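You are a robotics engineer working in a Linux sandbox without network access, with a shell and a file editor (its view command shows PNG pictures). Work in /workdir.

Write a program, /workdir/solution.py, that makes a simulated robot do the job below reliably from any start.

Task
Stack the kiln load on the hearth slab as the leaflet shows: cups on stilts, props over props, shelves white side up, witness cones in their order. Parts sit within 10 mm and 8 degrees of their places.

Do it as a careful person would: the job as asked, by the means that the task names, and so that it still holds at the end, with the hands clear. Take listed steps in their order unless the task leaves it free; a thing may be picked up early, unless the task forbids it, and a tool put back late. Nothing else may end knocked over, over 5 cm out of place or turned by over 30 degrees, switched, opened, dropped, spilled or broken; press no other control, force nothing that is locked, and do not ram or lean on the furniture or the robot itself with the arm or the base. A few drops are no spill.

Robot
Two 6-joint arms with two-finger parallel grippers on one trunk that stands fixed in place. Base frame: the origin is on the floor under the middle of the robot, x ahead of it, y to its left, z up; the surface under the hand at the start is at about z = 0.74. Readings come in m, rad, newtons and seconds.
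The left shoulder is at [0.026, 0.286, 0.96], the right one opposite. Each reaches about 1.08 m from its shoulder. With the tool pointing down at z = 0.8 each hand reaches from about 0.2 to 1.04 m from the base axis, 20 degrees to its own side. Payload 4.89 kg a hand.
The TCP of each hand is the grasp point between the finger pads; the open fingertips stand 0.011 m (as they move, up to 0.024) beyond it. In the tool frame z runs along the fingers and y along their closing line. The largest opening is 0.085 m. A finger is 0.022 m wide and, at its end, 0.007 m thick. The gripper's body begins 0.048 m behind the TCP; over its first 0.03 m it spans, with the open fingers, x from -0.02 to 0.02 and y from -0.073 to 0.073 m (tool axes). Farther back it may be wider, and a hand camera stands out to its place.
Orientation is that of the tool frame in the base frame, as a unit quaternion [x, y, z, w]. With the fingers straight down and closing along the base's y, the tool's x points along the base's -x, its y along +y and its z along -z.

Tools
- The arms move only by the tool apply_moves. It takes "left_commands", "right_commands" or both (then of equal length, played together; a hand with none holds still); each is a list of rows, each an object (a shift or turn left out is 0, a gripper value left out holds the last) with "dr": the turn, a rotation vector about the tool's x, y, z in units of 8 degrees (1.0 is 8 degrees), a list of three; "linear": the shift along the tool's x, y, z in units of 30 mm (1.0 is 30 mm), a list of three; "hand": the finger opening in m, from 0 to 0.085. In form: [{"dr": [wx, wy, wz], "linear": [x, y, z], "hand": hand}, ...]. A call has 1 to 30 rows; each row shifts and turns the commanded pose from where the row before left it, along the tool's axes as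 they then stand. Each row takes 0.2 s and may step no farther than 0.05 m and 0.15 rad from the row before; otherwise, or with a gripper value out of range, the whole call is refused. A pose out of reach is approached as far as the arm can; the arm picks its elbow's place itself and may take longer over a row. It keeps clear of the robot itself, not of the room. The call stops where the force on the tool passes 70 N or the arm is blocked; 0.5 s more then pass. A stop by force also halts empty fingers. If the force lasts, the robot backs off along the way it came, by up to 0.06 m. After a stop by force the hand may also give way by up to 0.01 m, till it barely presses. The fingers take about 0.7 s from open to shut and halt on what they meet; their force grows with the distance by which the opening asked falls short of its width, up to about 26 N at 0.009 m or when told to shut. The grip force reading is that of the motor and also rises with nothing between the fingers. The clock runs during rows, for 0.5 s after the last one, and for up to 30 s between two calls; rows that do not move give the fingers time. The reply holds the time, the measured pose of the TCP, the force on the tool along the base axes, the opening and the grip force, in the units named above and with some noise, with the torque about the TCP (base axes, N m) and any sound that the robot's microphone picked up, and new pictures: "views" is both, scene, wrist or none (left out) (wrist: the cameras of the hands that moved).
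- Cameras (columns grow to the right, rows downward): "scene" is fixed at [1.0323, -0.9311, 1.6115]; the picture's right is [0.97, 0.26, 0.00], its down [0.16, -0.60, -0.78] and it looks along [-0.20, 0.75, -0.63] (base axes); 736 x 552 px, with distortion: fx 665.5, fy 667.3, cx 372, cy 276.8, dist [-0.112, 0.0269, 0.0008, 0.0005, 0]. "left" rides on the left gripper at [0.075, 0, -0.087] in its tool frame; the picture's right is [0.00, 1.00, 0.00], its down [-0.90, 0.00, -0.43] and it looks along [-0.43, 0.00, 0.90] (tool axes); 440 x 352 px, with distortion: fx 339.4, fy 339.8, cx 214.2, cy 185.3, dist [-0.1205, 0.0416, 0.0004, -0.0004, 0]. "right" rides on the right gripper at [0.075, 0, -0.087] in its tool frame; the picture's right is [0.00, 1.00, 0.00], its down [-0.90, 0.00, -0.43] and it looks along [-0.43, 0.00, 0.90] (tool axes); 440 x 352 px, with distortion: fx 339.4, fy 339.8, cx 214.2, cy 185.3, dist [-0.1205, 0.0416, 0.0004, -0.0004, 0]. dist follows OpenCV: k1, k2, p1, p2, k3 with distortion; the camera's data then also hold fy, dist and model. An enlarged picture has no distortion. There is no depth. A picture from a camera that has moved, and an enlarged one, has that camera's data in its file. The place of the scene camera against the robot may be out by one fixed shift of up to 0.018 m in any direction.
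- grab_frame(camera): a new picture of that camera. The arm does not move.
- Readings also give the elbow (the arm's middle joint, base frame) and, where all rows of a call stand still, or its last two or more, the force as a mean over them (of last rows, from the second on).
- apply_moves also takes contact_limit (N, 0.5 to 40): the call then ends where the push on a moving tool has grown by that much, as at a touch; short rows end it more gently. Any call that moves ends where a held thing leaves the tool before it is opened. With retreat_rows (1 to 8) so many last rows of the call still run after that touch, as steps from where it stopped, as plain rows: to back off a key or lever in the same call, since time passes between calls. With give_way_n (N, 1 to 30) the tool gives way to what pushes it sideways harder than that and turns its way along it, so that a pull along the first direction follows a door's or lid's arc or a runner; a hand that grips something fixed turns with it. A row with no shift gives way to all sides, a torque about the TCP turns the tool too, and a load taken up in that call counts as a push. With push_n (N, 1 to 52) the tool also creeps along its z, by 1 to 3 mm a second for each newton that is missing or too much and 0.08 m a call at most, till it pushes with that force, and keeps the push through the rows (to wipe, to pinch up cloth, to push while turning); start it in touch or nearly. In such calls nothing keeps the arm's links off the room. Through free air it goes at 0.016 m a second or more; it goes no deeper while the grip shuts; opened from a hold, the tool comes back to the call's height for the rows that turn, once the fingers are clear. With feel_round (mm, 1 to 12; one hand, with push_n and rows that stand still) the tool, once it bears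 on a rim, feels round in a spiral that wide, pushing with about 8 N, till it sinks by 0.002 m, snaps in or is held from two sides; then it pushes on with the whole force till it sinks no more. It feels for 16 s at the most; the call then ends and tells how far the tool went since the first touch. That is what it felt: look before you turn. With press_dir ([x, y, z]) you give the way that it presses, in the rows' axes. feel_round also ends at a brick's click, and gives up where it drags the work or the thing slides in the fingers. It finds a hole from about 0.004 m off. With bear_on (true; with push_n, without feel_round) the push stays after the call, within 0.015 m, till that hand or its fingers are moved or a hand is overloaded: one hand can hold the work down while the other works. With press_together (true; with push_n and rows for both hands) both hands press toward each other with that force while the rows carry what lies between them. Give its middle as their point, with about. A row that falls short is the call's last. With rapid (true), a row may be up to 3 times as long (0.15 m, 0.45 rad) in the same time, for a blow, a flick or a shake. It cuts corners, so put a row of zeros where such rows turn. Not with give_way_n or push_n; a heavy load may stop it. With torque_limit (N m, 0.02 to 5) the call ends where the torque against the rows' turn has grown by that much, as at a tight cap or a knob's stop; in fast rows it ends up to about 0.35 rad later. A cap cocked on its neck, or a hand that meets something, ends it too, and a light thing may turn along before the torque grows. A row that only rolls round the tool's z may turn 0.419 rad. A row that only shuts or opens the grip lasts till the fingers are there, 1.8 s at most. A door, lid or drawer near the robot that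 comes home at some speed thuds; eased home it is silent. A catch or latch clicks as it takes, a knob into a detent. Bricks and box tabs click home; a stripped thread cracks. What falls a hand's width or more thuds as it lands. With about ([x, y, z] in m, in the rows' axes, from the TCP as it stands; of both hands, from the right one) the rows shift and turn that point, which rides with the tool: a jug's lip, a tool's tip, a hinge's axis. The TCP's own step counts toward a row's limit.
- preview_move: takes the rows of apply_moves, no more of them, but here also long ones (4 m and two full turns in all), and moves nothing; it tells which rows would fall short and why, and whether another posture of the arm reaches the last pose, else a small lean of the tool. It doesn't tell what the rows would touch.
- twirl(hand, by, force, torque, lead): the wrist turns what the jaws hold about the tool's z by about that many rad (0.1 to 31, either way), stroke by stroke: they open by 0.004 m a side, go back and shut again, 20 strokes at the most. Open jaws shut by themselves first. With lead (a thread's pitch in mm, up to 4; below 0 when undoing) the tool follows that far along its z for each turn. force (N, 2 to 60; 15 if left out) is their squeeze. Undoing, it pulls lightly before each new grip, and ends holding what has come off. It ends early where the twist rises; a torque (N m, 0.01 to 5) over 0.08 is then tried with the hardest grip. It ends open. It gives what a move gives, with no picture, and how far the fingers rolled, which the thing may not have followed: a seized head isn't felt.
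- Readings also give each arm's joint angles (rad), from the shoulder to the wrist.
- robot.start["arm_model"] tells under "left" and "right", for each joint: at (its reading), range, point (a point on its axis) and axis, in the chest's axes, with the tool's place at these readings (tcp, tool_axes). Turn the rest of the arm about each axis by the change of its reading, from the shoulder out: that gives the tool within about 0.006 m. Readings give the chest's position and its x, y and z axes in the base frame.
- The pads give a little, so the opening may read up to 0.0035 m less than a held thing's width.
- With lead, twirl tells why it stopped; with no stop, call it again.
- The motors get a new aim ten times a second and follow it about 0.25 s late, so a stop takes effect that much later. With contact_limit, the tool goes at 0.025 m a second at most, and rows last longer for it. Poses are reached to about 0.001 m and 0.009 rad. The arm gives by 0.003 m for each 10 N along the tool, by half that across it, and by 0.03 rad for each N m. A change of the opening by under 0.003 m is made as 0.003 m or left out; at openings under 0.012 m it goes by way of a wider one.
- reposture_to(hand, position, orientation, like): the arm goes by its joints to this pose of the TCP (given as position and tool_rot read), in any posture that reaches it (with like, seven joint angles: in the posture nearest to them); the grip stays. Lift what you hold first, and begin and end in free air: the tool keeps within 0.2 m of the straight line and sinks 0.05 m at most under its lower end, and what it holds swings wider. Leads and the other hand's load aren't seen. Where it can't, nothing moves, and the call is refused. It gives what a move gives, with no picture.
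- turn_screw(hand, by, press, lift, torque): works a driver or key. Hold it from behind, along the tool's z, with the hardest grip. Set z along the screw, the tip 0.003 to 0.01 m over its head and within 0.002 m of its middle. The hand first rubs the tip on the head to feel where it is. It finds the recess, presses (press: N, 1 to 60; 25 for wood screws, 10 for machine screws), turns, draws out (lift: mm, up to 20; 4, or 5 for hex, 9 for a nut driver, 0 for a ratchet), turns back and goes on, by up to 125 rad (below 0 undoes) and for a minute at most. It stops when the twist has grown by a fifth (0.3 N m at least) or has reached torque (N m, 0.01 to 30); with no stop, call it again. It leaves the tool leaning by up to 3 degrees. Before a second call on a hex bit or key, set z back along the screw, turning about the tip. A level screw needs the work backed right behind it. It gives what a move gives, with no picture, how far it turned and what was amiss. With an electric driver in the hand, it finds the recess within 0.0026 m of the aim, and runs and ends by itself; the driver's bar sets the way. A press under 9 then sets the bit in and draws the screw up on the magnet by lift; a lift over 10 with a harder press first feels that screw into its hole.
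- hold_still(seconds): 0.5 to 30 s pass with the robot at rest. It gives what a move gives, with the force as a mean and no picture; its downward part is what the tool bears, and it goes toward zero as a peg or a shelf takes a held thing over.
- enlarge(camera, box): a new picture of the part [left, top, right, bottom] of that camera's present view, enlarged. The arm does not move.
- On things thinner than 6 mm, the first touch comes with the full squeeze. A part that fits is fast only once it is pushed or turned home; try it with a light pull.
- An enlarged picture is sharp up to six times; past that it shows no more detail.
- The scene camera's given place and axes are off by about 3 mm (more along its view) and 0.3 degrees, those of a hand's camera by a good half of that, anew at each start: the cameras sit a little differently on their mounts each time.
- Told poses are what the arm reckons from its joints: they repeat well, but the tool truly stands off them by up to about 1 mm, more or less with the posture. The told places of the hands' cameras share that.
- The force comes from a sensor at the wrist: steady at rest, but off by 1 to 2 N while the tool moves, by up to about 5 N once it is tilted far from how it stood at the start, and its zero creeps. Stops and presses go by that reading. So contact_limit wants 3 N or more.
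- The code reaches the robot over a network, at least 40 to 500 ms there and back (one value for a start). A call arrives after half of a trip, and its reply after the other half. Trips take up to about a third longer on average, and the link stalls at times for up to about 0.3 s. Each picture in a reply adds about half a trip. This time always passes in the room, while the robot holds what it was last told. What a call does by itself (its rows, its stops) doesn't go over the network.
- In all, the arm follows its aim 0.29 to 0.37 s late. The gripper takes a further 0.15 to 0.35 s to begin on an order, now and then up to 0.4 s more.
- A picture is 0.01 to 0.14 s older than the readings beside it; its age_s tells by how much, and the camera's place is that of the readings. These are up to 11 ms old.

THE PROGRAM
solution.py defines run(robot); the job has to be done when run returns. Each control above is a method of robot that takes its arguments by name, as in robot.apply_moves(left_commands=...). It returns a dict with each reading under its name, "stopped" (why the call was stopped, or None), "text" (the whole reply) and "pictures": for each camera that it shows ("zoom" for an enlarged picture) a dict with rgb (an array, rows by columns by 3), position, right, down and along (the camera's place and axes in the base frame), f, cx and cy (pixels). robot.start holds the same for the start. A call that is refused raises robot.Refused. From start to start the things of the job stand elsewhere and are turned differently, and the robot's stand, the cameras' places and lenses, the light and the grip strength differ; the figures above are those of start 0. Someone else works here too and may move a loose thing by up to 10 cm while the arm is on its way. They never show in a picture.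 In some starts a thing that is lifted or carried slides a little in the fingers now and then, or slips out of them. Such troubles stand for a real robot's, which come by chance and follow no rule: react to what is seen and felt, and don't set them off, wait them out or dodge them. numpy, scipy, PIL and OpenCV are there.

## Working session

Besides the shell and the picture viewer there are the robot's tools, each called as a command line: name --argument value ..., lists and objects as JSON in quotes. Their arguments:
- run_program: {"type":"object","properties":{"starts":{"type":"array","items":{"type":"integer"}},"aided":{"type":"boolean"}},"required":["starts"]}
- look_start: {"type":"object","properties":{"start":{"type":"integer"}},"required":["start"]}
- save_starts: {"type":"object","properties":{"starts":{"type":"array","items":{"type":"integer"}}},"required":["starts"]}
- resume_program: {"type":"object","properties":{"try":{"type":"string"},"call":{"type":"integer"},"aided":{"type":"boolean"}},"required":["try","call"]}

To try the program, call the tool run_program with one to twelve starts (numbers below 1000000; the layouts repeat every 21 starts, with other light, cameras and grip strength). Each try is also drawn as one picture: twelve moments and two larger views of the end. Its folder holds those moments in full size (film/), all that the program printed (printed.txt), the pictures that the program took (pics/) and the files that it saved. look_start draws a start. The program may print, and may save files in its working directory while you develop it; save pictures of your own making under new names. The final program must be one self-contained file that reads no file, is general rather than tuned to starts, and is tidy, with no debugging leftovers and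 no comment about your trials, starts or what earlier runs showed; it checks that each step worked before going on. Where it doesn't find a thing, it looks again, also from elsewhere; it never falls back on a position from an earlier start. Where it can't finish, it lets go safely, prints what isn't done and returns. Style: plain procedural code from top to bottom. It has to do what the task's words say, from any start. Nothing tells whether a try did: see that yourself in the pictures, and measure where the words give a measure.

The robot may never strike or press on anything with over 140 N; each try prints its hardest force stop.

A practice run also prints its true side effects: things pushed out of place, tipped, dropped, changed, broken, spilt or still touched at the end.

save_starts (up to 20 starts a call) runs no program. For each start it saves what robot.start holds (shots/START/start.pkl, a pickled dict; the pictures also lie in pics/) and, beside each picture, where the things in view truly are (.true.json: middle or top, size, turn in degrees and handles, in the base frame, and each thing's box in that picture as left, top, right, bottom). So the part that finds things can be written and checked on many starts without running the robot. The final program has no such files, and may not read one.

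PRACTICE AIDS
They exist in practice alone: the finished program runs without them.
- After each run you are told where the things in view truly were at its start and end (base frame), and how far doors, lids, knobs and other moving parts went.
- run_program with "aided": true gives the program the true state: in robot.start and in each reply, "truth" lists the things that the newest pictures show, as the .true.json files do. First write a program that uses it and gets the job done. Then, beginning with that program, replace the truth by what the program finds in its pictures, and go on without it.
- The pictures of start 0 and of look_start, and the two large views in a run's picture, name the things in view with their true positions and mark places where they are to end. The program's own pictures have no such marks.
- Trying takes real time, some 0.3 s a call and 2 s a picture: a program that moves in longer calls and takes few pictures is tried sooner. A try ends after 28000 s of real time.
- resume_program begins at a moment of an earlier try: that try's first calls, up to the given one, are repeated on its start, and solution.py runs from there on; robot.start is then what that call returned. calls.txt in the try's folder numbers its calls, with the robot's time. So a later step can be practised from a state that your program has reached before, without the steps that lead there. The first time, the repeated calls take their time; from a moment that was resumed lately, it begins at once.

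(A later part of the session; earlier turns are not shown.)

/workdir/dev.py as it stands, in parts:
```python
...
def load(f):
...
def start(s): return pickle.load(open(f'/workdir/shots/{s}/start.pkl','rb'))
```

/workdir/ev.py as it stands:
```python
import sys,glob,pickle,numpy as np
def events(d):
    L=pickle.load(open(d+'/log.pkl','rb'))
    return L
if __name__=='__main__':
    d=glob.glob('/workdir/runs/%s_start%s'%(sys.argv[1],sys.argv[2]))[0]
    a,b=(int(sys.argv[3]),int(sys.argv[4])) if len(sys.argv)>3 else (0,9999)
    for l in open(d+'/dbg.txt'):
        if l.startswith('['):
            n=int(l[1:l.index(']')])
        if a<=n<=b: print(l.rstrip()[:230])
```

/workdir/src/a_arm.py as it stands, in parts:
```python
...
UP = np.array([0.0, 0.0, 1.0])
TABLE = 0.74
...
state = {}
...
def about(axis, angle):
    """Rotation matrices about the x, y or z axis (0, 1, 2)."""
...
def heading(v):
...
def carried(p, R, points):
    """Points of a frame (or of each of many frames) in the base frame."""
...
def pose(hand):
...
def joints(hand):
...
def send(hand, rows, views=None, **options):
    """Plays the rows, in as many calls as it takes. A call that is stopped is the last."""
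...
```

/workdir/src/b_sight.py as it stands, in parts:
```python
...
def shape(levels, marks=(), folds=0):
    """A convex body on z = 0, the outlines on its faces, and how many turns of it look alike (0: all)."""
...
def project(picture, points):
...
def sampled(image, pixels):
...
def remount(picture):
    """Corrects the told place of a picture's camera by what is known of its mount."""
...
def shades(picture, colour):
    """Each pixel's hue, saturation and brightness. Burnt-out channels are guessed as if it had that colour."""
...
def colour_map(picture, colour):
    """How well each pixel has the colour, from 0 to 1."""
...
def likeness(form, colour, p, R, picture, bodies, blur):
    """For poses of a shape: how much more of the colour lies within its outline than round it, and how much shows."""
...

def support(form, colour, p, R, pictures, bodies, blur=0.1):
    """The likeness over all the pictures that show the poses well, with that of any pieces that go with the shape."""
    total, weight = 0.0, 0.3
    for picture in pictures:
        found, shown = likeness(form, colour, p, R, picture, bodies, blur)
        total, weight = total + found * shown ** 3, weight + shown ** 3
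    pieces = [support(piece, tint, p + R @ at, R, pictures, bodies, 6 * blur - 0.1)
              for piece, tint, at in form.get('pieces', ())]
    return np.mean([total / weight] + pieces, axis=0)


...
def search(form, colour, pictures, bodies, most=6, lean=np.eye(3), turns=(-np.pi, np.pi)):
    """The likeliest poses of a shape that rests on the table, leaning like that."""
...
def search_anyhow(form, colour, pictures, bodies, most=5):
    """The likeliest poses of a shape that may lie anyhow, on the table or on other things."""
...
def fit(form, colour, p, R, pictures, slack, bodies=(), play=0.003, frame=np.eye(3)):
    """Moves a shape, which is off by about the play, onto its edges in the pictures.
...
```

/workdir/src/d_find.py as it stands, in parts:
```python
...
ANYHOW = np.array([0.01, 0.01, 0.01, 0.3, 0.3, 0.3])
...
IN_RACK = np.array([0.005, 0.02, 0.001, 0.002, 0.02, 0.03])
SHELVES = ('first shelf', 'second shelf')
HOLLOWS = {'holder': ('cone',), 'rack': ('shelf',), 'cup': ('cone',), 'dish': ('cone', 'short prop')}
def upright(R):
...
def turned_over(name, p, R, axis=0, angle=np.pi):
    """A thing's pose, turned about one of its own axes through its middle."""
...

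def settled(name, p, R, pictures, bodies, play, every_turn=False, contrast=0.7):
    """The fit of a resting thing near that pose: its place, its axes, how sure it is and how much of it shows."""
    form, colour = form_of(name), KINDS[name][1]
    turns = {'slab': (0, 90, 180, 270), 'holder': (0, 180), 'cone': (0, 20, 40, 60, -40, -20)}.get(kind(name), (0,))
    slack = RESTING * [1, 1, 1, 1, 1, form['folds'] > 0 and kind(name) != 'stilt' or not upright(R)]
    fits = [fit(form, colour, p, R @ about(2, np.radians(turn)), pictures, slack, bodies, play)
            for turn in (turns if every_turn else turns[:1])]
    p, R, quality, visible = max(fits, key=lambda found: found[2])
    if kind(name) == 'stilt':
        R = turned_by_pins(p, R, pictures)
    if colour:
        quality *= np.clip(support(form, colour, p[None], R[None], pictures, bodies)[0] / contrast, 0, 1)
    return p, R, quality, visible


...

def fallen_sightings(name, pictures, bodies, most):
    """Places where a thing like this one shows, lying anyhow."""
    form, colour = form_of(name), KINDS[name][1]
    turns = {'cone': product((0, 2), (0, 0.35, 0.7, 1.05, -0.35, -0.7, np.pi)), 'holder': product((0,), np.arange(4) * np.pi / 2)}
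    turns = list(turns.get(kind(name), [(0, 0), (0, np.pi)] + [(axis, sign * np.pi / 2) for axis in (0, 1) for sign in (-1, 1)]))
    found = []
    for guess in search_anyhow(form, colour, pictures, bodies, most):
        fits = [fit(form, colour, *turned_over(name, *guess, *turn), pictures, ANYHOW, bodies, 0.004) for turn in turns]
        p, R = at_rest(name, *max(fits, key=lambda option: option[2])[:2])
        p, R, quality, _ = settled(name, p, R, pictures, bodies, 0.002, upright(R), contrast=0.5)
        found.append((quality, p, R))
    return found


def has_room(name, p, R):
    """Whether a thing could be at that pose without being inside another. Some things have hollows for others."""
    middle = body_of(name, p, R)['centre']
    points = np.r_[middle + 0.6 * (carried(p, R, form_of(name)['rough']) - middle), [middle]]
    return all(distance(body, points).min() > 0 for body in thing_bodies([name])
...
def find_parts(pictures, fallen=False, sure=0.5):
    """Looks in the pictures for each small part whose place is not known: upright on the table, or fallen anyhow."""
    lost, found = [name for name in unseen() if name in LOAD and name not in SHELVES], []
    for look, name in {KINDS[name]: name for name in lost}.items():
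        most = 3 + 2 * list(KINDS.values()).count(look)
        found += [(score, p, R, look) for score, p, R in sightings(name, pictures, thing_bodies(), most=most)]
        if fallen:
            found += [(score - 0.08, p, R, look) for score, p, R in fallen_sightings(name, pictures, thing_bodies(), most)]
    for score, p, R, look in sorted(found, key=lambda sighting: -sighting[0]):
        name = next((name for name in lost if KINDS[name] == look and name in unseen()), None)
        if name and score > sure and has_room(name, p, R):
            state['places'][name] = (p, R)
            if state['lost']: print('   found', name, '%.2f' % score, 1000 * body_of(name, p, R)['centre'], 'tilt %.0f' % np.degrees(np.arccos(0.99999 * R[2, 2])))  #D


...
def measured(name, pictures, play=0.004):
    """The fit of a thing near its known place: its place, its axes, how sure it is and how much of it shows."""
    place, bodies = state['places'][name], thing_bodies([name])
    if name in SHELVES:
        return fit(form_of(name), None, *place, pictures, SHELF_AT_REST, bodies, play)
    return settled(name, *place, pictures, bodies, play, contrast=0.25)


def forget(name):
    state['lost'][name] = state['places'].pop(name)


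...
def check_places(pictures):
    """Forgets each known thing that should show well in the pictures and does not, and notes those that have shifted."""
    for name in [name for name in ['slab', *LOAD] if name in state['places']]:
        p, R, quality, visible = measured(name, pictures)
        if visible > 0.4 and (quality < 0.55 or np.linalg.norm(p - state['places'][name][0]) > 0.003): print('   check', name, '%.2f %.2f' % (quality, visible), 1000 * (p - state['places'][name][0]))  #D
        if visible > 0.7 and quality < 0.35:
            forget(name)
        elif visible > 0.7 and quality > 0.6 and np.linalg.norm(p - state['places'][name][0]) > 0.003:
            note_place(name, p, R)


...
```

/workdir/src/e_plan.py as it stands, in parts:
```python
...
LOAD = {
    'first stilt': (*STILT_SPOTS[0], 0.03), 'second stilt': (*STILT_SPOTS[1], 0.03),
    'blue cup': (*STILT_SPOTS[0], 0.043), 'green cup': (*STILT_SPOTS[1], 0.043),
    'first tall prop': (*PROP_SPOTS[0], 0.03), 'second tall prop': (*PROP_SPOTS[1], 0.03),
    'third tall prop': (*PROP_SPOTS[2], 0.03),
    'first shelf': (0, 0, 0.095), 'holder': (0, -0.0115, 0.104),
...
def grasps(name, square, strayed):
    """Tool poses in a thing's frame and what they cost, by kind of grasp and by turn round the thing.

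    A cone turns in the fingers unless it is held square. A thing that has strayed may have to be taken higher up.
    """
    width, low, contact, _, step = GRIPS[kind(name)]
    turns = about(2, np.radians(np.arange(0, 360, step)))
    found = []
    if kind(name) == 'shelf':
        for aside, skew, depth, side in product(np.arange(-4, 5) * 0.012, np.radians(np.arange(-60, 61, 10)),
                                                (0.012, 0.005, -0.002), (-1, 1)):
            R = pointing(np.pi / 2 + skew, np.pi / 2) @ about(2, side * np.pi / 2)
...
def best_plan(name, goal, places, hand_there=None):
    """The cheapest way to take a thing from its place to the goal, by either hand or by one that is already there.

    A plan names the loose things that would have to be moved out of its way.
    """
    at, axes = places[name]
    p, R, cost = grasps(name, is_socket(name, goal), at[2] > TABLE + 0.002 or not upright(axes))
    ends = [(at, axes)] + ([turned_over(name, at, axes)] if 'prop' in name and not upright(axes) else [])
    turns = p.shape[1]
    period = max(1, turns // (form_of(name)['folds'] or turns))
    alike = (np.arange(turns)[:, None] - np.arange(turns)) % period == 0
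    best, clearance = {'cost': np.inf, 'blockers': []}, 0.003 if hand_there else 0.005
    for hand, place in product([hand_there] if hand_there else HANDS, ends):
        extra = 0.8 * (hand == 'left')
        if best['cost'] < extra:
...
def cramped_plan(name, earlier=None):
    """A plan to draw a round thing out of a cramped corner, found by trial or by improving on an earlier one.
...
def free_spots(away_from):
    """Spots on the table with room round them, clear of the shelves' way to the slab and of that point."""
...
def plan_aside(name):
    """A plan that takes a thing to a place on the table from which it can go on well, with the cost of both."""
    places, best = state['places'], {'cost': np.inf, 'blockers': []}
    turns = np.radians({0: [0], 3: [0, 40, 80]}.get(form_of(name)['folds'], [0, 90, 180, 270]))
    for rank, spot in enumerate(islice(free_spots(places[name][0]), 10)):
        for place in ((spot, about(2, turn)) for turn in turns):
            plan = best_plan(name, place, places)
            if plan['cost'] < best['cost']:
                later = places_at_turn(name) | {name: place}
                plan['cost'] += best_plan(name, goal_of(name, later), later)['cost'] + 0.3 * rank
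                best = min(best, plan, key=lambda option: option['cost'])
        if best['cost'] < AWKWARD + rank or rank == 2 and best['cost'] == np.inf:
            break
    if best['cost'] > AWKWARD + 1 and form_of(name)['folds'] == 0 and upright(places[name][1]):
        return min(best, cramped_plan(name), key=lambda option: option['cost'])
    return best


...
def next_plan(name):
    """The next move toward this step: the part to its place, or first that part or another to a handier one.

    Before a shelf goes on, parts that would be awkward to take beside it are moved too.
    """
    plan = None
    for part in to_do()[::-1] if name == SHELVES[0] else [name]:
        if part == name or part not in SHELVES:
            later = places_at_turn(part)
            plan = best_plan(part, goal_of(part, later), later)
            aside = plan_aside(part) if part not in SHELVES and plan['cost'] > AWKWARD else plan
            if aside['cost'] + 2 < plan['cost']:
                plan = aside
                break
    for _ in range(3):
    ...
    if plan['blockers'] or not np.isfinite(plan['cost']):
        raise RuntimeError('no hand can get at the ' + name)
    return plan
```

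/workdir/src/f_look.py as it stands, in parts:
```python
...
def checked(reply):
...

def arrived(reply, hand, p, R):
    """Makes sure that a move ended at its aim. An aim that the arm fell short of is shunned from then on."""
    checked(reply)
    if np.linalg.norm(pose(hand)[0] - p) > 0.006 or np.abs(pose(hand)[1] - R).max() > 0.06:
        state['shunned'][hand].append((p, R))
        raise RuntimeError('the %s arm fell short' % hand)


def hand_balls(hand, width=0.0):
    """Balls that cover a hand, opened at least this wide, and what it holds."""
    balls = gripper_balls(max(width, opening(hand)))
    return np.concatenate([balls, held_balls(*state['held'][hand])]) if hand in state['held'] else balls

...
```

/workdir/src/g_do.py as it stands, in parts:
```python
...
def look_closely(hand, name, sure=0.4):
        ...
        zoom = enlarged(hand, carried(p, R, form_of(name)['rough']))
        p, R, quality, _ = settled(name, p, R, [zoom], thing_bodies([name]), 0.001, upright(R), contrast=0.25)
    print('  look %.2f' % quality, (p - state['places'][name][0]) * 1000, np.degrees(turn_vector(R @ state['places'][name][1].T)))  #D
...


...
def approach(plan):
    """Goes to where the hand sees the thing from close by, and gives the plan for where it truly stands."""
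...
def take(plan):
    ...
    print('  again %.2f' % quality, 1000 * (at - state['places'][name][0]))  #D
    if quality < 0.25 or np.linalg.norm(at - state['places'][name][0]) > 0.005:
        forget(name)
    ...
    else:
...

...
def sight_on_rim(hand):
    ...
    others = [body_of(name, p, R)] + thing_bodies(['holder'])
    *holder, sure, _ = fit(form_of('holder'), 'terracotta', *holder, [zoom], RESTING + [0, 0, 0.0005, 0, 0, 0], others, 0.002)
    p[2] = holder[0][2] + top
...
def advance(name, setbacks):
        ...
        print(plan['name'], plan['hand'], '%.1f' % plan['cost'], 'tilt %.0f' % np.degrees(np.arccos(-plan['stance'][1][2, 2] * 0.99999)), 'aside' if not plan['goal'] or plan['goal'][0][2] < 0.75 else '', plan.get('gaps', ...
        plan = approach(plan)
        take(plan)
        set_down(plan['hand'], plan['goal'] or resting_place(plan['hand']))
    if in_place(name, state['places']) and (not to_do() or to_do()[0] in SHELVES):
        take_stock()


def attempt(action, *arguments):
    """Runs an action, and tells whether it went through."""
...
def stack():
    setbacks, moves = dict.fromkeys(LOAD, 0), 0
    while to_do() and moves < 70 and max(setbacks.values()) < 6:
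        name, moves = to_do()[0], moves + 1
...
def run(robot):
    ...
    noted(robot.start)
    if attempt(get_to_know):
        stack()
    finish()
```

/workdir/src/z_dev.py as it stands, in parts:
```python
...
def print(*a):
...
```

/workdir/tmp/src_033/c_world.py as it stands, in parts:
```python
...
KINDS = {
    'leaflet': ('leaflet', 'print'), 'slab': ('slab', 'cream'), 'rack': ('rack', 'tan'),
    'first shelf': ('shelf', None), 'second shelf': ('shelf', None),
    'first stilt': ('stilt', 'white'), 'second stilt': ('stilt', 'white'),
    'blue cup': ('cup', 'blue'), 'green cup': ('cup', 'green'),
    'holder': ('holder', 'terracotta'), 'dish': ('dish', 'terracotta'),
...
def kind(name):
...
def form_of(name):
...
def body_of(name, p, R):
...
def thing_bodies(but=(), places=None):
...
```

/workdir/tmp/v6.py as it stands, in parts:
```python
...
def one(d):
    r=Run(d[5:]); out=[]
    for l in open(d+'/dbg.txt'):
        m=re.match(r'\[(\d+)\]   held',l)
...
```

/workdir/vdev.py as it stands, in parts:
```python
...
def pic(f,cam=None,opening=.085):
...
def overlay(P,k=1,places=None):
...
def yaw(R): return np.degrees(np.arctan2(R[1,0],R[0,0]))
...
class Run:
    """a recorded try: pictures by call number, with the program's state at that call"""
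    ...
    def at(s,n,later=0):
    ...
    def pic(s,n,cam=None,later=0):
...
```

View /workdir/tmp/v.png

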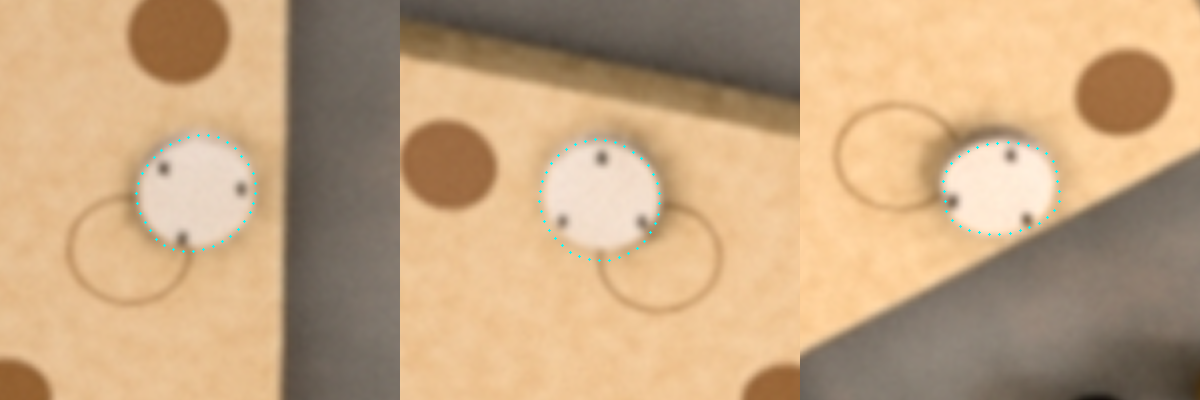

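```bash
cd /workdir && python3 ev2.py 039 111; python3 ev.py 039 111 | grep -E "right|left|Trouble" | head -20; echo 125; python3 ev.py 039 125 170 283 | grep -vE "again|grip|ways|start|level|held|end " | cut -c1-140 | head -70
```

```text
39_start111

[21] first stilt right 1.3 tilt 12
[34] second stilt right 1.3 tilt 12
[47] blue cup right 0.0 tilt 0
[58] green cup right 0.0 tilt 0
[70] first tall prop right 0.7 tilt 24
[81] second tall prop right 0.0 tilt 0
[92] third tall prop right 0.0 tilt 0
[106] first shelf right 2.3 tilt 50
[122] holder right 1.4 tilt 12
[138] yellow cone right 1.6 tilt 12
[156] Trouble: no hand can get at the pink cone
[156] Trouble: no hand can get at the pink cone
[156] Trouble: no hand can get at the pink cone
[156] Trouble: no hand can get at the pink cone
[156] Trouble: no hand can get at the pink cone
[156] Trouble: no hand can get at the pink cone
125
[171]   look 0.91 [-0.1  0.1  0. ] [ 0.   0.  -0.8]
[181]    rim 0.93 0.90 holder [-0.5  0.  -0. ] cone [ 0.2  0.5 -0.2] to go [-3.9  0.8 -0. ] [-0.9  1.4  0.5]
[186]   look 0.93 [ 1.4 -0.7  0. ] [ 0.  -0.   0.3]
[187]   look 0.82 [-0.6  1.3  0. ] [-0.  0. -0.]
[187]   off [ 0.1 -0.   0. ] -119.6
[187] purple cone right 1.9 tilt 12
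[189]   look 0.88 [-0.9  0.7  0. ] [-0.  -0.  -1.3]
[198]    rim 0.78 0.89 holder [-0.7  0.  -0.1] cone [ 0.4  0.7 -0.4] to go [-3.7  1.3 -0. ] [0.7 0.3 1.5]
[202]   look 0.16 [ 0.6 -0.5 -0. ] [0.  0.  0.2]
[203]   look 0.61 [ 0.2 -0.2  0. ] [-0.  0.  1.]
[203]   off [-0.4 -0.3  0. ] 1.6
[203] first short prop right 0.1 tilt 12
[204]   look 0.85 [ 0.1  0.7 -0. ] [ 0. -0. -0.]
[212]   down -0.1 [0.4 0.1] [ 0.5 -0.3  0.7]
[214]   look 0.81 [-0.5  0.  -0. ] [ 0. -0.  0.]
[214]   off [-0. -0. -0.] -149.8
[214] second short prop right 0.0 tilt 0
[215]   look 0.91 [ 0.3  0.5 -0. ] [-0. -0.  0.]
[223]   down -0.1 [-0.5  0.4] [ 0.3 -0.5  0.7]
[225]   look 0.87 [ 0.9  0.4 -0. ] [-0. -0. -0.]
[225]   off [-0.1  0.8 -0. ] -30.1
[225] third short prop right 0.0 tilt 12
[226]   look 0.87 [-2.6  5.3 -0. ] [ 0. -0.  0.]
[234]   down -0.0 [-0.3  0.3] [ 0.8 -1.4  0.7]
[236]   look 0.83 [ 0.4 -0.1 -0. ] [ 0. -0. -0.]
[236]   off [-0.1  0.6 -0. ] 100.0
[239]    check slab 0.12 0.66 [ 0.  -0.2 -0. ]
[239]    check holder 0.34 0.72 [ 1.5 -0.9  0. ]
[239]    looked 0 ['holder']
[243]    check slab 0.00 0.53 [0. 0. 0.]
[243]    looked 1 ['holder']
[251]    check slab 0.11 0.65 [ 0.3 -0.8 -0. ]
[251]    check pink cone 0.69 1.00 [ 3.6 -0.1 -0. ]
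[251]    looked 2 ['holder']
[259]    check slab 0.05 0.66 [ 0.3 -0.6 -0. ]
[259]    check third tall prop 0.35 0.41 [-0.7 -1.9 -0. ]
[259]    looked 3 ['holder']
[262]    check slab 0.06 0.55 [ 0.1 -0.3 -0. ]
[262]    looked 0 ['holder']
[266]    check slab 0.00 0.53 [-0.  -0.2 -0. ]
[266]    looked 1 ['holder']
[274]    check slab 0.11 0.65 [ 0.2 -0.8 -0. ]
[274]    looked 2 ['holder']
[282]    check slab 0.07 0.66 [ 0.3 -0.7 -0. ]
[282]    check third tall prop 0.33 0.42 [-0.3 -2.2 -0. ]
[282]    found holder 0.54 [789.3  33.4 851.1] tilt 176
[282]    looked 3 []
[282] Trouble: no hand can get at the holder
[282] Trouble: no hand can get at the holder
[282] Trouble: no hand can get at the holder
[282] Trouble: no hand can get at the holder
[282] Trouble: no hand can get at the holder
[282] Trouble: no hand can get at the holder
[283] Not done: holder, second shelf, dish
```

```bash
cd /workdir && echo 107; python3 ev.py 039 107 98 132 | cut -c1-190; echo 109; python3 ev.py 039 109 126 150 | cut -c1-150; echo 110;  python3 ev.py 039 110 76 96 | cut -c1-190; echo 121;  python3 ev.py 039 121 150 166 | cut -c1-150
```

```text
107
[98]   held 0.52 False [-0.   0.  -0.4] [-0. -0.  0.] open 25.3
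[101]   down 0.3 [0.4 0.6] [0.  0.  0.5]
[103]   look 0.75 [0.  0.9 0. ] [ 0. -0.  0.]
[103]   off [-0.6  1.4  0. ] -50.4
[106]    looked 0 []
[106] third short prop left 12.6 tilt 65 aside {'0': 4.3, '2': 2.6, '41': 5.8, 'leaflet': 2.0, 'self': 1.2}
[108]   look 0.89 [-1.3 -1.6  0. ] [-0. -0. -0.]
[108] Trouble: the way to the third short prop is not free
[108] third short prop left 12.2 tilt 66 aside {'0': 2.8, '2': 2.4, '41': 7.7, 'leaflet': 2.8, 'self': -0.5}
[109]   look 0.13 [-0.5 -0.1  0. ] [-0. -0.  0.]
[109] Trouble: the third short prop is not where it was
[114]    found third short prop 0.80 [772.7 432.9 765. ] tilt 0
[114]    looked 0 []
[114] third short prop left 13.0 tilt 66 aside {'0': 2.6, '2': 3.0, '41': 9.0, 'leaflet': 0.6, 'self': 0.2}
[116]   look 0.88 [ 0.2 -0.5 -0. ] [-0. -0.  0.]
[116] Trouble: the way to the third short prop is not free
[116] third short prop left 12.2 tilt 66 aside {'0': 4.9, '2': 2.6, '41': 10.8, 'leaflet': 0.9, 'self': 0.6}
[117]   look 0.09 [-0.5  0.1  0. ] [-0. -0.  0.]
[117] Trouble: the third short prop is not where it was
[122]    found third short prop 0.80 [772.7 432.6 765. ] tilt 0
[122]    looked 0 []
[122] third short prop left 12.7 tilt 66 aside {'0': 2.2, '2': 0.7, '41': 11.8, 'leaflet': 3.1, 'self': 1.7}
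[124]   look 0.92 [-0.  -0.4 -0. ] [-0. -0. -0.]
[125]   again 0.89 [-0.4  0.1  0. ]
[127]   grip 23.9 23.6 [ 0.7  0.2 -0.2]
[132]   held 0.76 False [0.  0.7 0.6] [ 0.  -1.3  0.1] open 23.9
109
[126]   look 0.73 [-1.  -0.1  0. ] [ 0. -0.  0.]
[126]   off [ 0.9 -0.5  0. ] 40.2
[129]    looked 0 []
[129] first shelf right 6.7 tilt 30
[130]   look 0.87 [-3.2 -1.   1.3] [-0.2  0.5 -0.3]
[131]   look 0.75 [ 2.8  0.9 -1.3] [ 0.1 -0.4  0. ]
[132]   again 0.83 [ 5.4  0.3 -3. ]
[132] Trouble: the first shelf has moved
[135]    shelf 0.78 [1028.8 -135.1  826.5]
[135]    looked 0 []
[135] first shelf right 6.7 tilt 30
[136]   look 0.87 [-3.2 -0.9  1.5] [-0.2  0.6 -0.4]
[137]   look 0.74 [ 3.2  0.9 -1.4] [ 0.2 -0.5  0. ]
[138]   again 0.82 [ 5.2  0.7 -2.6]
[138] Trouble: the first shelf has moved
[141]    shelf 0.77 [1028.9 -135.4  826.4]
[141]    looked 0 []
[141] first shelf right 6.7 tilt 30
[142]   look 0.87 [-2.9 -0.6  1.6] [-0.2  0.5 -0.3]
[143]   look 0.76 [ 2.8  0.6 -1.2] [ 0.1 -0.3  0. ]
[144]   again 0.77 [ 0.8 -0.2 -0.9]
[146]   grip 8.8 44.8 [-1.1 -0.4  0.9]
110
[78]   down 0.1 [0.4 0.2] [ 0.5 -0.4  1.4]
[80]   look 0.83 [-0.8  0.3 -0. ] [ 0.  0. -0.]
[80]   off [-0.5  0.3 -0. ] -120.3
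[80] first tall prop right 3.3 tilt 55 aside
[81]   look 0.90 [2.6 2.6 0. ] [0. 0. 0.]
[81] Trouble: the way to the first tall prop is not free
[81] first tall prop left 6.2 tilt 60 aside {'0': 13.3, '2': 12.5, 'leaflet': 12.6, 'self': 4.7}
[86]   look 0.94 [-3.1 -2.2  0. ] [ 0.  0. -0.]
[87]   again 0.95 [-0.1  0.2  0. ]
[89]   grip 24.1 31.8 [-0.3 -0.9 -0. ]
121
[152]   look 0.86 [-0.8  1.   0. ] [0.  0.  0.4]
[153]   again 0.92 [ 0.1 -0.1  0. ]
[155]   grip 16.8 0.1 [0.5 0.  0.8]
[156] Trouble: the fingers missed the holder
[157] holder right 1.4 tilt 12
[158]   look 0.00 [-0.7 -0.9  0. ] [ 0.  -0.   2.9]
[158] Trouble: the holder is not where it was
[162]    check slab 0.25 0.62 [-0.5  1.6  0. ]
[162]    found holder 0.91 [ 719.1 -161.9  746.3] tilt 0
[162]    looked 0 []
[162] holder right 3.3 tilt 0
[164]   look 0.91 [-0.4 -0.7  0. ] [0.  0.  0.1]
[165]   again 0.93 [ 0.  -0.2  0. ]
```

```bash
cd /workdir && python3 - <<'E'
from vdev import *
np.set_printoptions(precision=3,suppress=True,linewidth=200)
r=Run('039_start111'); r.at(105)
pl=S.state['places']
for n in ('pink cone','purple cone','rack','first shelf','second shelf','leaflet'): print(n,pl[n][0],pl[n][0]@S.BENCH,yaw(pl[n][1]))
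for c in S.state['clutter']: print('clutter',c['centre']@S.BENCH,c['half'])
ims=[]
for n in (2,3,4):
    P=r.pic(n); r.at(105); S.remount(P); ims.append(overlay(P,1.3))
Image.fromarray(np.hstack(ims)).save('tmp/v.png')
W=pickle.load(open('tmp/world6.pkl','rb')); print(W['places']['pink cone'][0],yaw(W['places']['pink cone'][1]))
for c in W['clutter']: print('clutter',c['centre']@S.BENCH,c['half'])
E
```

```text
pink cone [ 1.081 -0.209  0.74 ] [0.912 0.617 0.74 ] 179.29274059658178
purple cone [ 0.882 -0.072  0.74 ] [0.675 0.572 0.74 ] -142.8978216972435
rack [ 1.032 -0.127  0.74 ] [0.819 0.64  0.74 ] -52.27539403165208
first shelf [ 1.02  -0.111  0.826] [0.8   0.642 0.826] -68.27463073617659
second shelf [ 1.049 -0.149  0.826] [0.847 0.636 0.826] 107.88545140133174
leaflet [0.915 0.183 0.872] [0.518 0.776 0.872] -37.11594096203502
clutter [1.04  0.589 0.749] [0.026 0.02  0.009]
clutter [0.97  0.589 0.749] [0.026 0.02  0.009]
clutter [1.041 0.499 0.749] [0.035 0.017 0.009]
clutter [0.969 0.499 0.749] [0.035 0.017 0.009]
clutter [0.74  0.481 0.749] [0.019 0.066 0.009]
[ 1.081 -0.21   0.741] -63.72428605050266
clutter [1.063 0.889 0.749] [0.011 0.006 0.009]
clutter [1.038 0.586 0.749] [0.022 0.022 0.009]
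clutter [0.969 0.586 0.749] [0.022 0.022 0.009]
clutter [1.038 0.497 0.749] [0.036 0.017 0.009]
clutter [0.969 0.497 0.749] [0.036 0.017 0.009]
clutter [0.739 0.479 0.749] [0.021 0.066 0.009]
clutter [1.036 0.42  0.749] [0.015 0.015 0.009]
```

View /workdir/tmp/v.png

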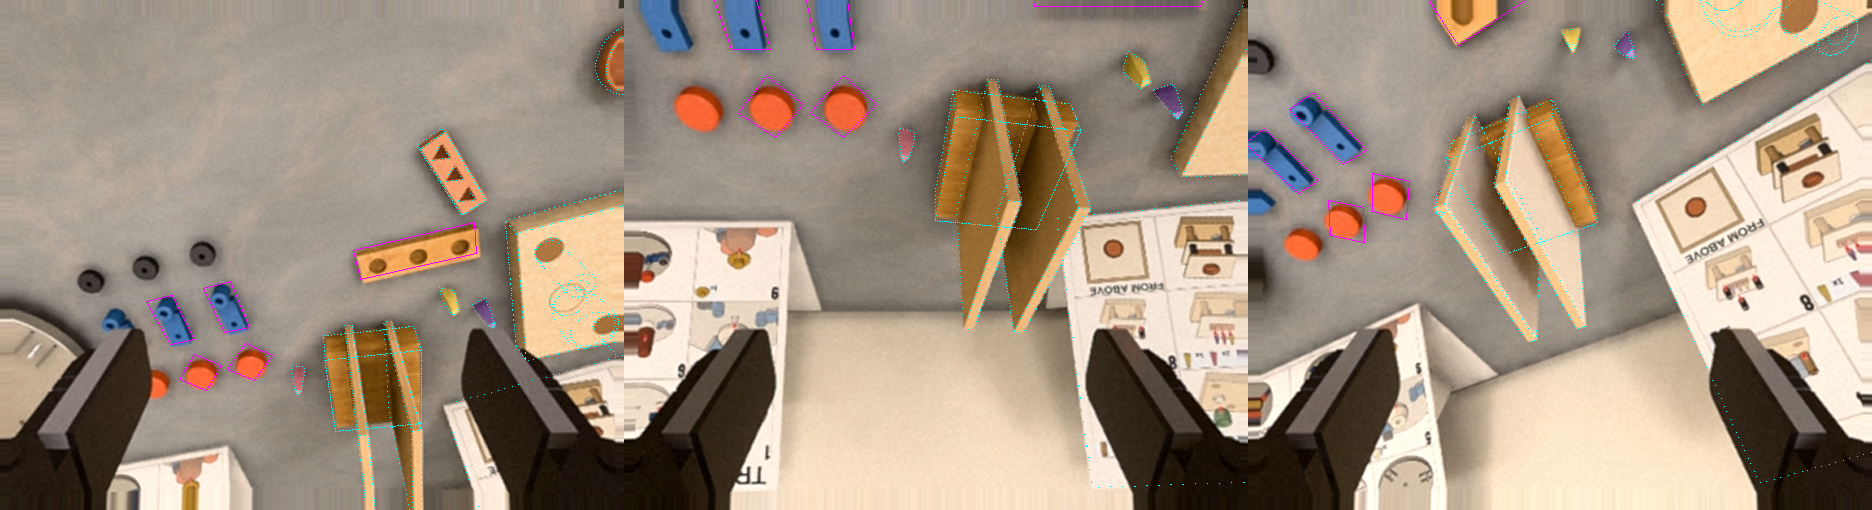

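```bash
cd /workdir && python3 - <<'E'
from vdev import *
np.set_printoptions(precision=3,suppress=True,linewidth=200)
r=Run('039_start111'); r.at(105)
pl=S.state['places']; n='pink cone'
spot=next(S.free_spots(pl[n][0])); 
def show(P): print('%.1f'%P['cost'],P.get('hand'),P.get('stance') and 'tilt %.0f yaw %.0f'%(np.degrees(np.arccos(-P['stance'][1][2,2]*.9999)),np.degrees(S.heading(P['stance'][1][:,2]))),P.get('gaps'),P.get('trial'))
show(S.best_plan(n,(spot,np.eye(3)),pl))
g=S.grasps; S.grasps=lambda a,b,c:g(a,b,True)
show(S.best_plan(n,(spot,np.eye(3)),pl)); S.grasps=g
for k in range(3): show(S.cramped_plan(n))
cl=S.state['clutter']; S.state['clutter']=[]
show(S.best_plan(n,(spot,np.eye(3)),pl)); show(S.cramped_plan(n))
S.state['clutter']=[dict(c,round=True,half=np.array([.02,.02,.009])) if abs(c['half'][0]-.026)<.002 else c for c in cl]
show(S.best_plan(n,(spot,np.eye(3)),pl)); show(S.cramped_plan(n))
E
```

```text
inf None None None None
3.8 right tilt 45 yaw 49 None None
6.6 right tilt 50 yaw 51 {'rack': 9.7, 'self': 3.0} [ 0.897 -0.869  0.027  0.003 -0.109 -0.33 ]
6.6 right tilt 50 yaw 51 {'rack': 9.6, 'self': 3.0} [ 0.892 -0.871  0.027  0.002 -0.06  -0.023]
6.6 right tilt 50 yaw 51 {'rack': 9.6, 'self': 3.0} [ 0.897 -0.869  0.027  0.003 -0.054 -0.179]
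inf None None None None
6.2 right tilt 50 yaw 51 {'rack': 9.1, 'self': 3.1} [ 0.893 -0.872  0.027  0.005  0.017 -0.359]
inf None None None None
6.6 right tilt 50 yaw 51 {'rack': 9.4, 'self': 3.0} [ 0.898 -0.879  0.027  0.003  0.054 -0.115]
```

```bash
cd /workdir && python3 - <<'E'
from vdev import *
np.set_printoptions(precision=3,suppress=True,linewidth=200)
r=Run('039_start107')
ims=[]
for n in (108,109,124):
    P=r.pic(n); ims.append(overlay(P,1.3)); print(n,S.pose('left')[0],S.joints('left'), S.measured('third short prop',[P])[2:])
Image.fromarray(np.hstack(ims)).save('tmp/v.png')
r.at(109); n='third short prop'
for k in range(4):
    P=S.cramped_plan(n); print('%.1f'%P['cost'],P['how'],P['trial'],P['gaps'])
    P=S.cramped_plan(n,P); print('   %.1f'%P['cost'],P.get('trial'),P.get('gaps'))
E
```

```text
108 [0.692 0.38  0.815] [ 0.175  0.901  1.885  3.445  2.573 -2.316] (np.float64(0.8891113071303374), np.float64(0.8950617283950617))
109 [0.697 0.383 0.859] [ 0.173  0.826  1.883  3.396  2.597 -2.335] (np.float64(0.13155794640665588), np.float64(0.37410071942446044))
124 [0.684 0.385 0.857] [ 0.171  0.815  1.923  3.43   2.59  -2.344] (np.float64(0.9199856028616241), np.float64(0.7246376811594203))
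12.7 ('left', False, 0.0) [ 0.982 -1.158  0.036  0.003 -0.55  -0.036] {'0': 0.7, '2': 2.0, '41': 13.4, 'leaflet': 1.3, 'self': 1.2}
   12.6 [ 0.978 -1.164  0.037  0.003 -0.55  -0.026] {'0': -0.7, '2': 2.2, '41': 13.9, 'leaflet': 1.7, 'self': 1.1}
12.2 ('left', False, 0.009) [ 1.018 -1.157  0.033  0.003 -0.547 -0.246] {'0': 0.6, '2': 1.7, '41': 13.0, 'leaflet': 3.6, 'self': 2.3}
   12.1 [ 1.02  -1.155  0.033  0.003 -0.55  -0.245] {'0': 1.5, '2': 1.6, '41': 13.0, 'leaflet': 3.3, 'self': 2.3}
13.0 ('left', False, 0.0) [ 0.979 -1.152  0.035  0.002 -0.531 -0.078] {'0': 1.6, '2': 1.3, '41': 13.0, 'leaflet': 1.2, 'self': 1.5}
   12.8 [ 0.986 -1.151  0.036  0.002 -0.548 -0.06 ] {'0': 3.1, '2': 1.8, '41': 13.4, 'leaflet': 0.8, 'self': 1.4}
12.4 ('left', False, 0.0) [ 1.026 -1.158  0.034  0.008 -0.55  -0.344] {'0': 2.5, '2': 2.9, '41': 8.2, 'leaflet': 2.0, 'self': -0.4}
   12.2 [ 1.031 -1.157  0.034  0.008 -0.55  -0.341] {'0': 3.4, '2': 3.0, '41': 8.1, 'leaflet': 2.1, 'self': -0.5}
```

View /workdir/tmp/v.png

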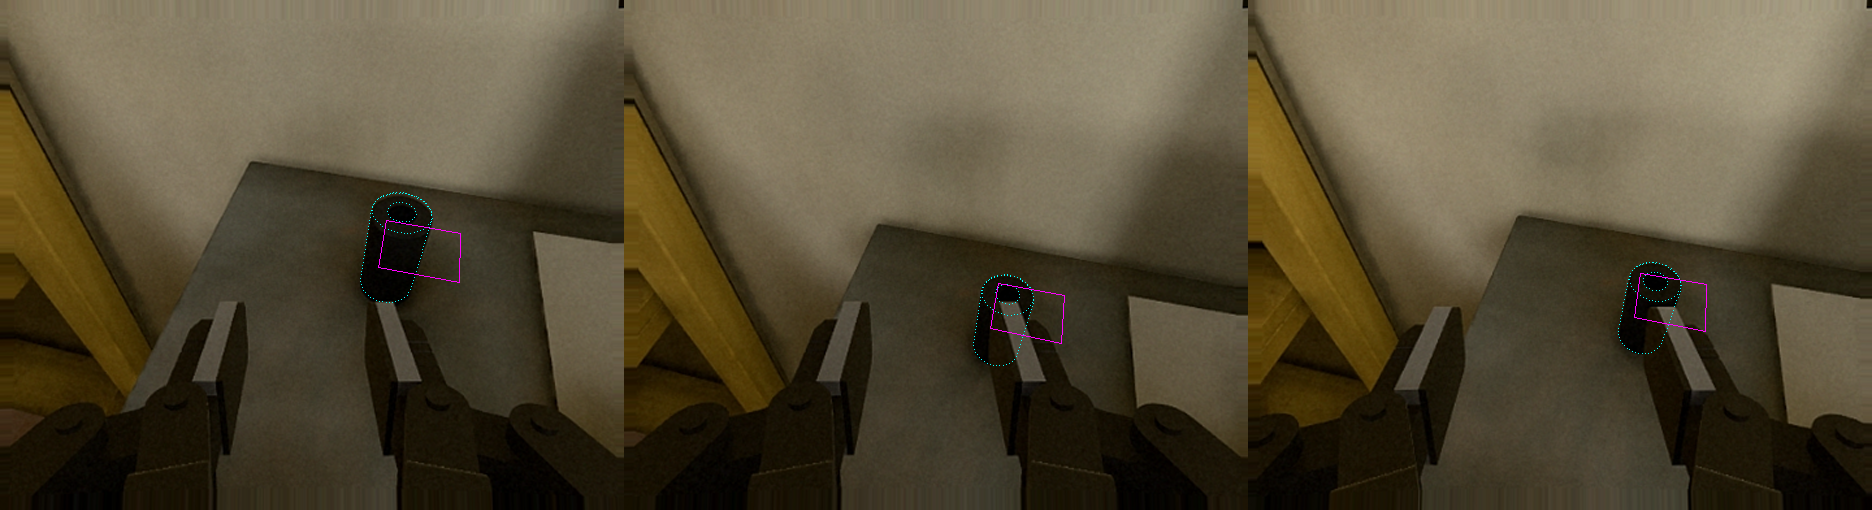

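```bash
cd /workdir && python3 - <<'E'
from vdev import *
np.set_printoptions(precision=3,suppress=True,linewidth=200)
r=Run('039_start125')
ims=[];pics=[]
for n in (201,202,237,238,239):
    if not r.L[n].get('pictures'): continue
    P=r.pic(n); pl=S.state['places']; h=pl['holder']
    f=S.fit(S.form_of('holder'),'terracotta',*h,[P],S.RESTING,S.thing_bodies(['holder']),0.004)
    print(n,f[2:],S.likeness(S.form_of('holder'),'terracotta',h[0][None],h[1][None],P,S.thing_bodies(['holder']),.1))
    pt=S.project(P,h[0]+h[1]@[0.014,0.01,0.0125]); print([S.sampled(np.ascontiguousarray(x),pt[None]) for x in S.shades(P,'terracotta')], S.sampled(P['rgb'],pt[None]),S.state['grey'])
    if len(ims)<3: ims.append(np.vstack([overlay(P,1,{'holder':h}),np.repeat(255*S.colour_map(P,'terracotta')[...,None],3,2).astype(np.uint8)]))
Image.fromarray(np.hstack(ims)).save('tmp/v.png')
E
```

```text
202 (np.float64(0.9136785162188511), np.float64(0.6785714285714286)) (array([0.898]), array([0.25]))
[array([23.868], dtype=float32), array([0.652], dtype=float32), array([1.148], dtype=float32)] [[166.365  99.709  54.094]] {'right': array([145.172, 143.14 , 136.956], dtype=float32), 'left': array([104.319, 106.584, 104.617], dtype=float32)}
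237 (np.float64(0.8749558688637218), np.float64(0.667741935483871)) (array([0.7]), array([0.5]))
[array([23.295], dtype=float32), array([0.615], dtype=float32), array([1.155], dtype=float32)] [[167.351 101.062  57.688]] {'right': array([144.858, 140.98 , 132.715], dtype=float32), 'left': array([104.319, 106.584, 104.617], dtype=float32)}
238 (np.float64(0.9115841603084909), np.float64(0.7090163934426229)) (array([0.753]), array([0.125]))
[array([19.672], dtype=float32), array([0.569], dtype=float32), array([1.156], dtype=float32)] [[168.344 102.     66.531]] {'right': array([144.955, 142.183, 134.965], dtype=float32), 'left': array([104.319, 106.584, 104.617], dtype=float32)}
239 (np.float64(0.8691208437644691), np.float64(0.6730769230769231)) (array([0.762]), array([0.25]))
[array([267.368], dtype=float32), array([0.425], dtype=float32), array([1.165], dtype=float32)] [[127.736  92.774 152.181]] {'right': array([142.351, 138.625, 130.545], dtype=float32), 'left': array([104.319, 106.584, 104.617], dtype=float32)}
```

View /workdir/tmp/v.png

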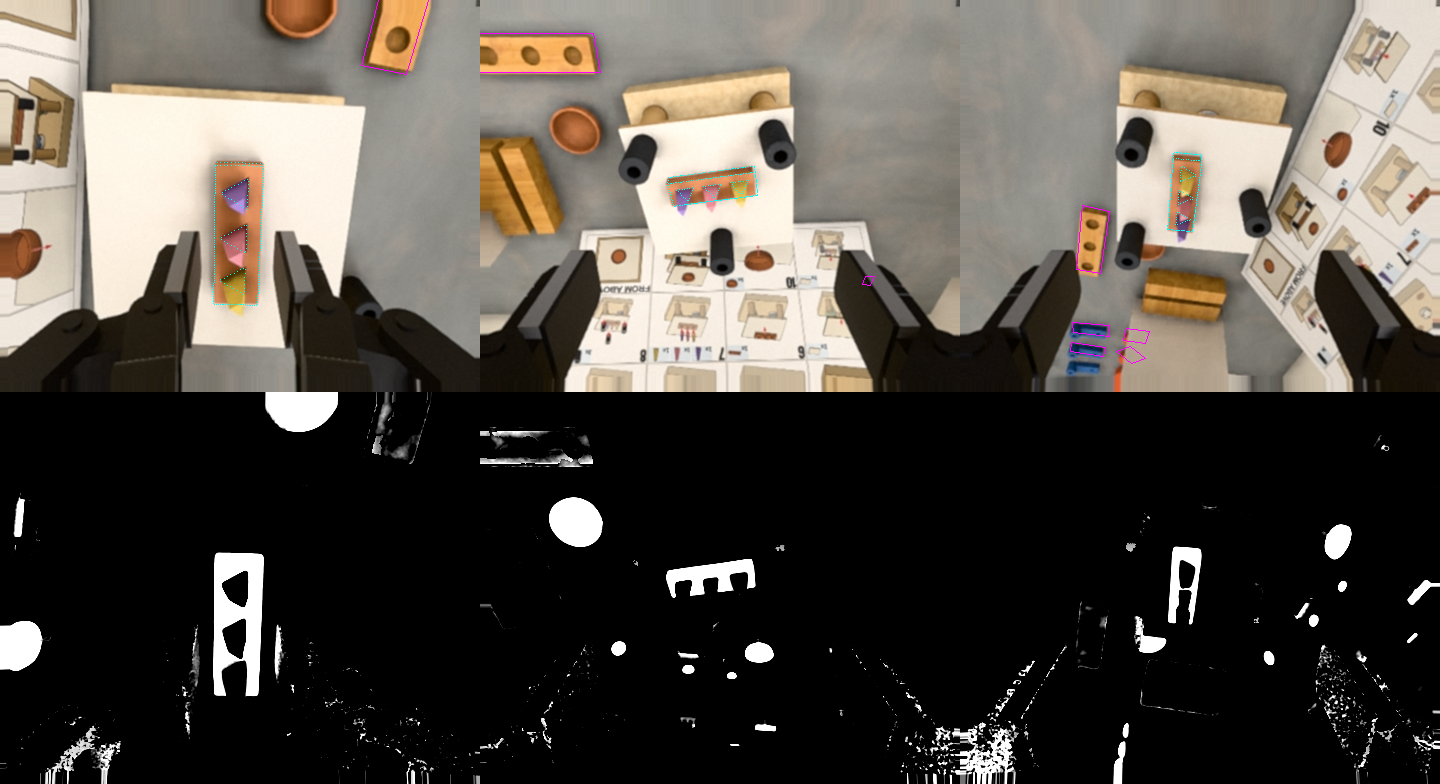

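```bash
cd /workdir && cat > tmp/ed.py <<'E'
def sub(f,a,b,n=1):
    f='/workdir/src/'+f; s=open(f).read(); assert s.count(a)>=1,(f,a); open(f,'w').write(s.replace(a,b) if n==0 else s.replace(a,b,n))
def fun(f,name,new):
    import re
    f='/workdir/src/'+f; s=open(f).read(); a=s.index('def %s('%name); m=re.search(r'\n\n\n(?=\S)',s[a:]); b=a+m.start()+1 if m else len(s)
    open(f,'w').write(s[:a]+new.strip('\n')+'\n'+s[b:])
E
python3 - <<'E'
exec(open('tmp/ed.py').read())
sub('b_sight.py','''def support(form, colour, p, R, pictures, bodies, blur=0.1):
    """The likeness over all the pictures that show the poses well, with that of any pieces that go with the shape."""
    total, weight = 0.0, 0.3
''','''def support(form, colour, p, R, pictures, bodies, blur=0.1, doubt=0.3):
    """The likeness over all the pictures, with that of any pieces that go with the shape. Doubt lowers it for
    poses that no picture shows well."""
    total, weight = 0.0, doubt
''')
sub('d_find.py',"every_turn=False, contrast=0.7):","every_turn=False, wariness=NEW):")
sub('d_find.py',"        quality *= np.clip(support(form, colour, p[None], R[None], pictures, bodies)[0] / contrast, 0, 1)",
"        contrast, doubt = wariness\n        quality *= np.clip(support(form, colour, p[None], R[None], pictures, bodies, doubt=doubt)[0] / contrast, 0, 1)")
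sub('d_find.py',"SHELVES = (","# How much its colour has to stand out, and how much a partly hidden thing is doubted.\nNEW, FALLEN, KNOWN = (0.7, 0.3), (0.5, 0.1), (0.25, 0.001)\nSHELVES = (")
sub('d_find.py',"play, contrast=0.25)","play, wariness=KNOWN)")
sub('g_do.py',"upright(R), contrast=0.25)","upright(R), KNOWN)")
fun('d_find.py','at_rest','''
def levels_near(z):
    """The heights at which things stand on the table or in the load, the nearest first."""
    return sorted({TABLE} | {TABLE + place[2] for place in LOAD.values()}, key=lambda level: abs(level - z))


def at_rest(name, p, R):
    """A measured pose, made level and put on the table or the load where it nearly is so."""
    form = form_of(name)
    if 'prop' in name and R[2, 2] < 0:
        p, R = turned_over(name, p, R)
    if abs(R[2, 2]) > 0.99:
        level = about(2, heading(R[:, 0])) @ about(0, np.pi * (R[2, 2] < 0))
        p, R = p + form['height'] / 2 * (R - level)[:, 2], level
    lowest = carried(p, R, form['corners'])[:, 2].min()
    rise = levels_near(lowest)[0] - lowest
    return p + (abs(rise) < 0.004 or lowest < TABLE) * rise * UP, R
''')
fun('d_find.py','fallen_sightings','''
def fallen_sightings(name, pictures, bodies, most):
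    """Places where a thing like this one shows, on any level and lying anyhow. Upright ones count for more."""
    form, colour = form_of(name), KINDS[name][1]
    turns = {'cone': [(axis, angle) for axis in (0, 2) for angle in (0, 0.35, 0.7, 1.05, -0.35, -0.7, np.pi)],
             'holder': [(0, k * np.pi / 2) for k in range(4)]}
    turns = turns.get(kind(name), [(0, k * np.pi / 2) for k in range(4)] + [(1, np.pi / 2), (1, -np.pi / 2)])
    found = []
    for guess in search_anyhow(form, colour, pictures, bodies, most):
        fits = [fit(form, colour, *turned_over(name, *guess, *turn), pictures, ANYHOW, bodies, 0.004) for turn in turns]
        p, R = at_rest(name, *max(fits, key=lambda option: option[2])[:2])
        foot = body_of(name, p, R)['centre'] - form['height'] / 2 * UP
        standing = [(np.r_[foot[:2], level], about(2, heading(R[:, 0]))) for level in levels_near(foot[2])[:2]]
        for p, R in [(p, R)] + standing:
            p, R, quality, _ = settled(name, p, R, pictures, bodies, 0.003, upright(R), FALLEN)
            found.append((quality - 0.08 - 0.05 * (not upright(R)), p, R))
    return found
''')
sub('d_find.py',"""            found += [(score - 0.08, p, R, look) for score, p, R in fallen_sightings(name, pictures, thing_bodies(), most)]
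""","""            found += [(score, p, R, look) for score, p, R in fallen_sightings(name, pictures, thing_bodies(), most)]
    for name in set(lost) & set(state['lost']):
        p, R, score, visible = settled(name, *at_rest(name, *state['lost'][name]), pictures, thing_bodies(), 0.003, wariness=KNOWN)
        found += [(score - 0.1, p, R, KINDS[name])] * int(visible > 0.5)
""")
sub('d_find.py',"""        elif visible > 0.7 and quality > 0.6 and np.linalg.norm(p - state['places'][name][0]) > 0.003:""","""        elif visible > 0.7 and quality > 0.6 and np.linalg.norm(p - state['places'][name][0]) > 0.005:""")
sub('e_plan.py',"at[2] > TABLE + 0.002 or not upright(axes))","at[2] > TABLE + 0.002 or not upright(axes) or goal[0][2] <= TABLE)")
sub('e_plan.py',"A cone turns in the fingers unless it is held square. A thing that has strayed may have to be taken higher up.","A cone turns in the fingers unless it is held square. A thing in an awkward spot may have to be taken higher up.")
sub('e_plan.py',"strayed","awkward",0)
sub('e_plan.py',"and form_of(name)['folds'] == 0 and upright(places[name][1]):","and form_of(name)['height'] > 0.02 and upright(places[name][1]):")
fun('f_look.py','arrived','''
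def arrived(reply, hand, p, R):
    """Makes sure that a move ended at its aim. An aim that the arm fell short of is shunned from then on."""
    checked(reply)
    for waited in (False, True):
        if np.linalg.norm(pose(hand)[0] - p) < 0.005 and np.abs(pose(hand)[1] - R).max() < 0.06:
            return
        if not waited:
            checked(send(hand, [{}] * 4))
    state['shunned'][hand].append((p, R))
    raise RuntimeError('the %s arm fell short' % hand)
''')
sub('g_do.py',"np.linalg.norm(at - state['places'][name][0]) > 0.005:","np.linalg.norm(at - state['places'][name][0]) > (0.01 if name in SHELVES else 0.005):")
sub('g_do.py',"""        plan = approach(plan)
        take(plan)
""","""        try:
            plan = approach(plan)
            take(plan)
        except RuntimeError:
            state['shunned'][plan['hand']].append(plan['stance'][:2])
            raise
""")
sub('e_plan.py',"""        raise RuntimeError('no hand can get at the ' + name)""","""        forget(name)
        raise RuntimeError('no hand can get at the ' + name)""")
sub('g_do.py',"""    if attempt(get_to_know):
        stack()
""","""    if any(attempt(get_to_know) for _ in range(3)):
        stack()
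""")
sub('g_do.py',"max(setbacks.values()) < 6","max(setbacks.values()) < 8")
E
./mk.sh z_dev; cat > tmp/t7.py <<'E'
from vdev import *
from multiprocessing import Pool
cv2.setNumThreads(1)
def one(d):
    r=Run(os.path.basename(d)); o=[]
    for l in open(d+'/dbg.txt'):
        if 'looked 0' in l:
            n=int(l[1:l.index(']')]); ks=[k for k in range(n-2,n+1) if r.L[k].get('pictures')]
            pics=[r.pic(k) for k in ks]; r.at(n)
            for name in [x for x in ['slab',*S.LOAD] if x in S.state['places']]:
                p,R,q,v=S.measured(name,pics); e=np.linalg.norm(p-S.state['places'][name][0])*1000
                if v>.5 and (q<.6 or e>3): o.append('%s %d %s q%.2f v%.2f e%.1f'%(d[-3:],n,name,q,v,e))
    return o
with Pool(2) as p:
    for o in p.imap(one,sorted(glob.glob('runs/039_*'))): print('\n'.join(o),end='\n' if o else '')
E
OMP_NUM_THREADS=1 python3 -c "exec(open('tmp/t7.py').read())"
python3 - <<'E'
from vdev import *
for run,ks in (('039_start113',(30,31,32)),('038_start91',(67,68,69))):
    r=Run(run); pics=[r.pic(n) for n in ks]; r.at(ks[-1]); S.check_places(pics); S.find_parts(pics,True,0.57)
print('\n'.join(S.DBG))
E
```

```text
110 282 holder q0.80 v0.69 e3.2
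110 282 yellow cone q0.72 v0.78 e3.7
110 282 pink cone q0.73 v0.78 e4.3
119 80 holder q0.90 v0.57 e6.1
119 80 purple cone q0.97 v0.61 e6.5
123 105 third short prop q0.80 v0.80 e4.2
123 211 third short prop q0.72 v1.00 e3.0
125 119 third short prop q0.79 v1.00 e4.3
[-1]    found first stilt 0.65 [758.5  97.5 776.5] tilt 0
[-1]    check first stilt 0.29 1.00 [ 0.1 -1.2 -0. ]
[-1]    check second short prop 0.79 1.00 [ 1.7  4.1 -0. ]
[-1]    found blue cup 0.76 [752.4 139.5 761. ] tilt 180
[-1]    found first stilt 0.67 [784.   47.5 776.5] tilt 0
```

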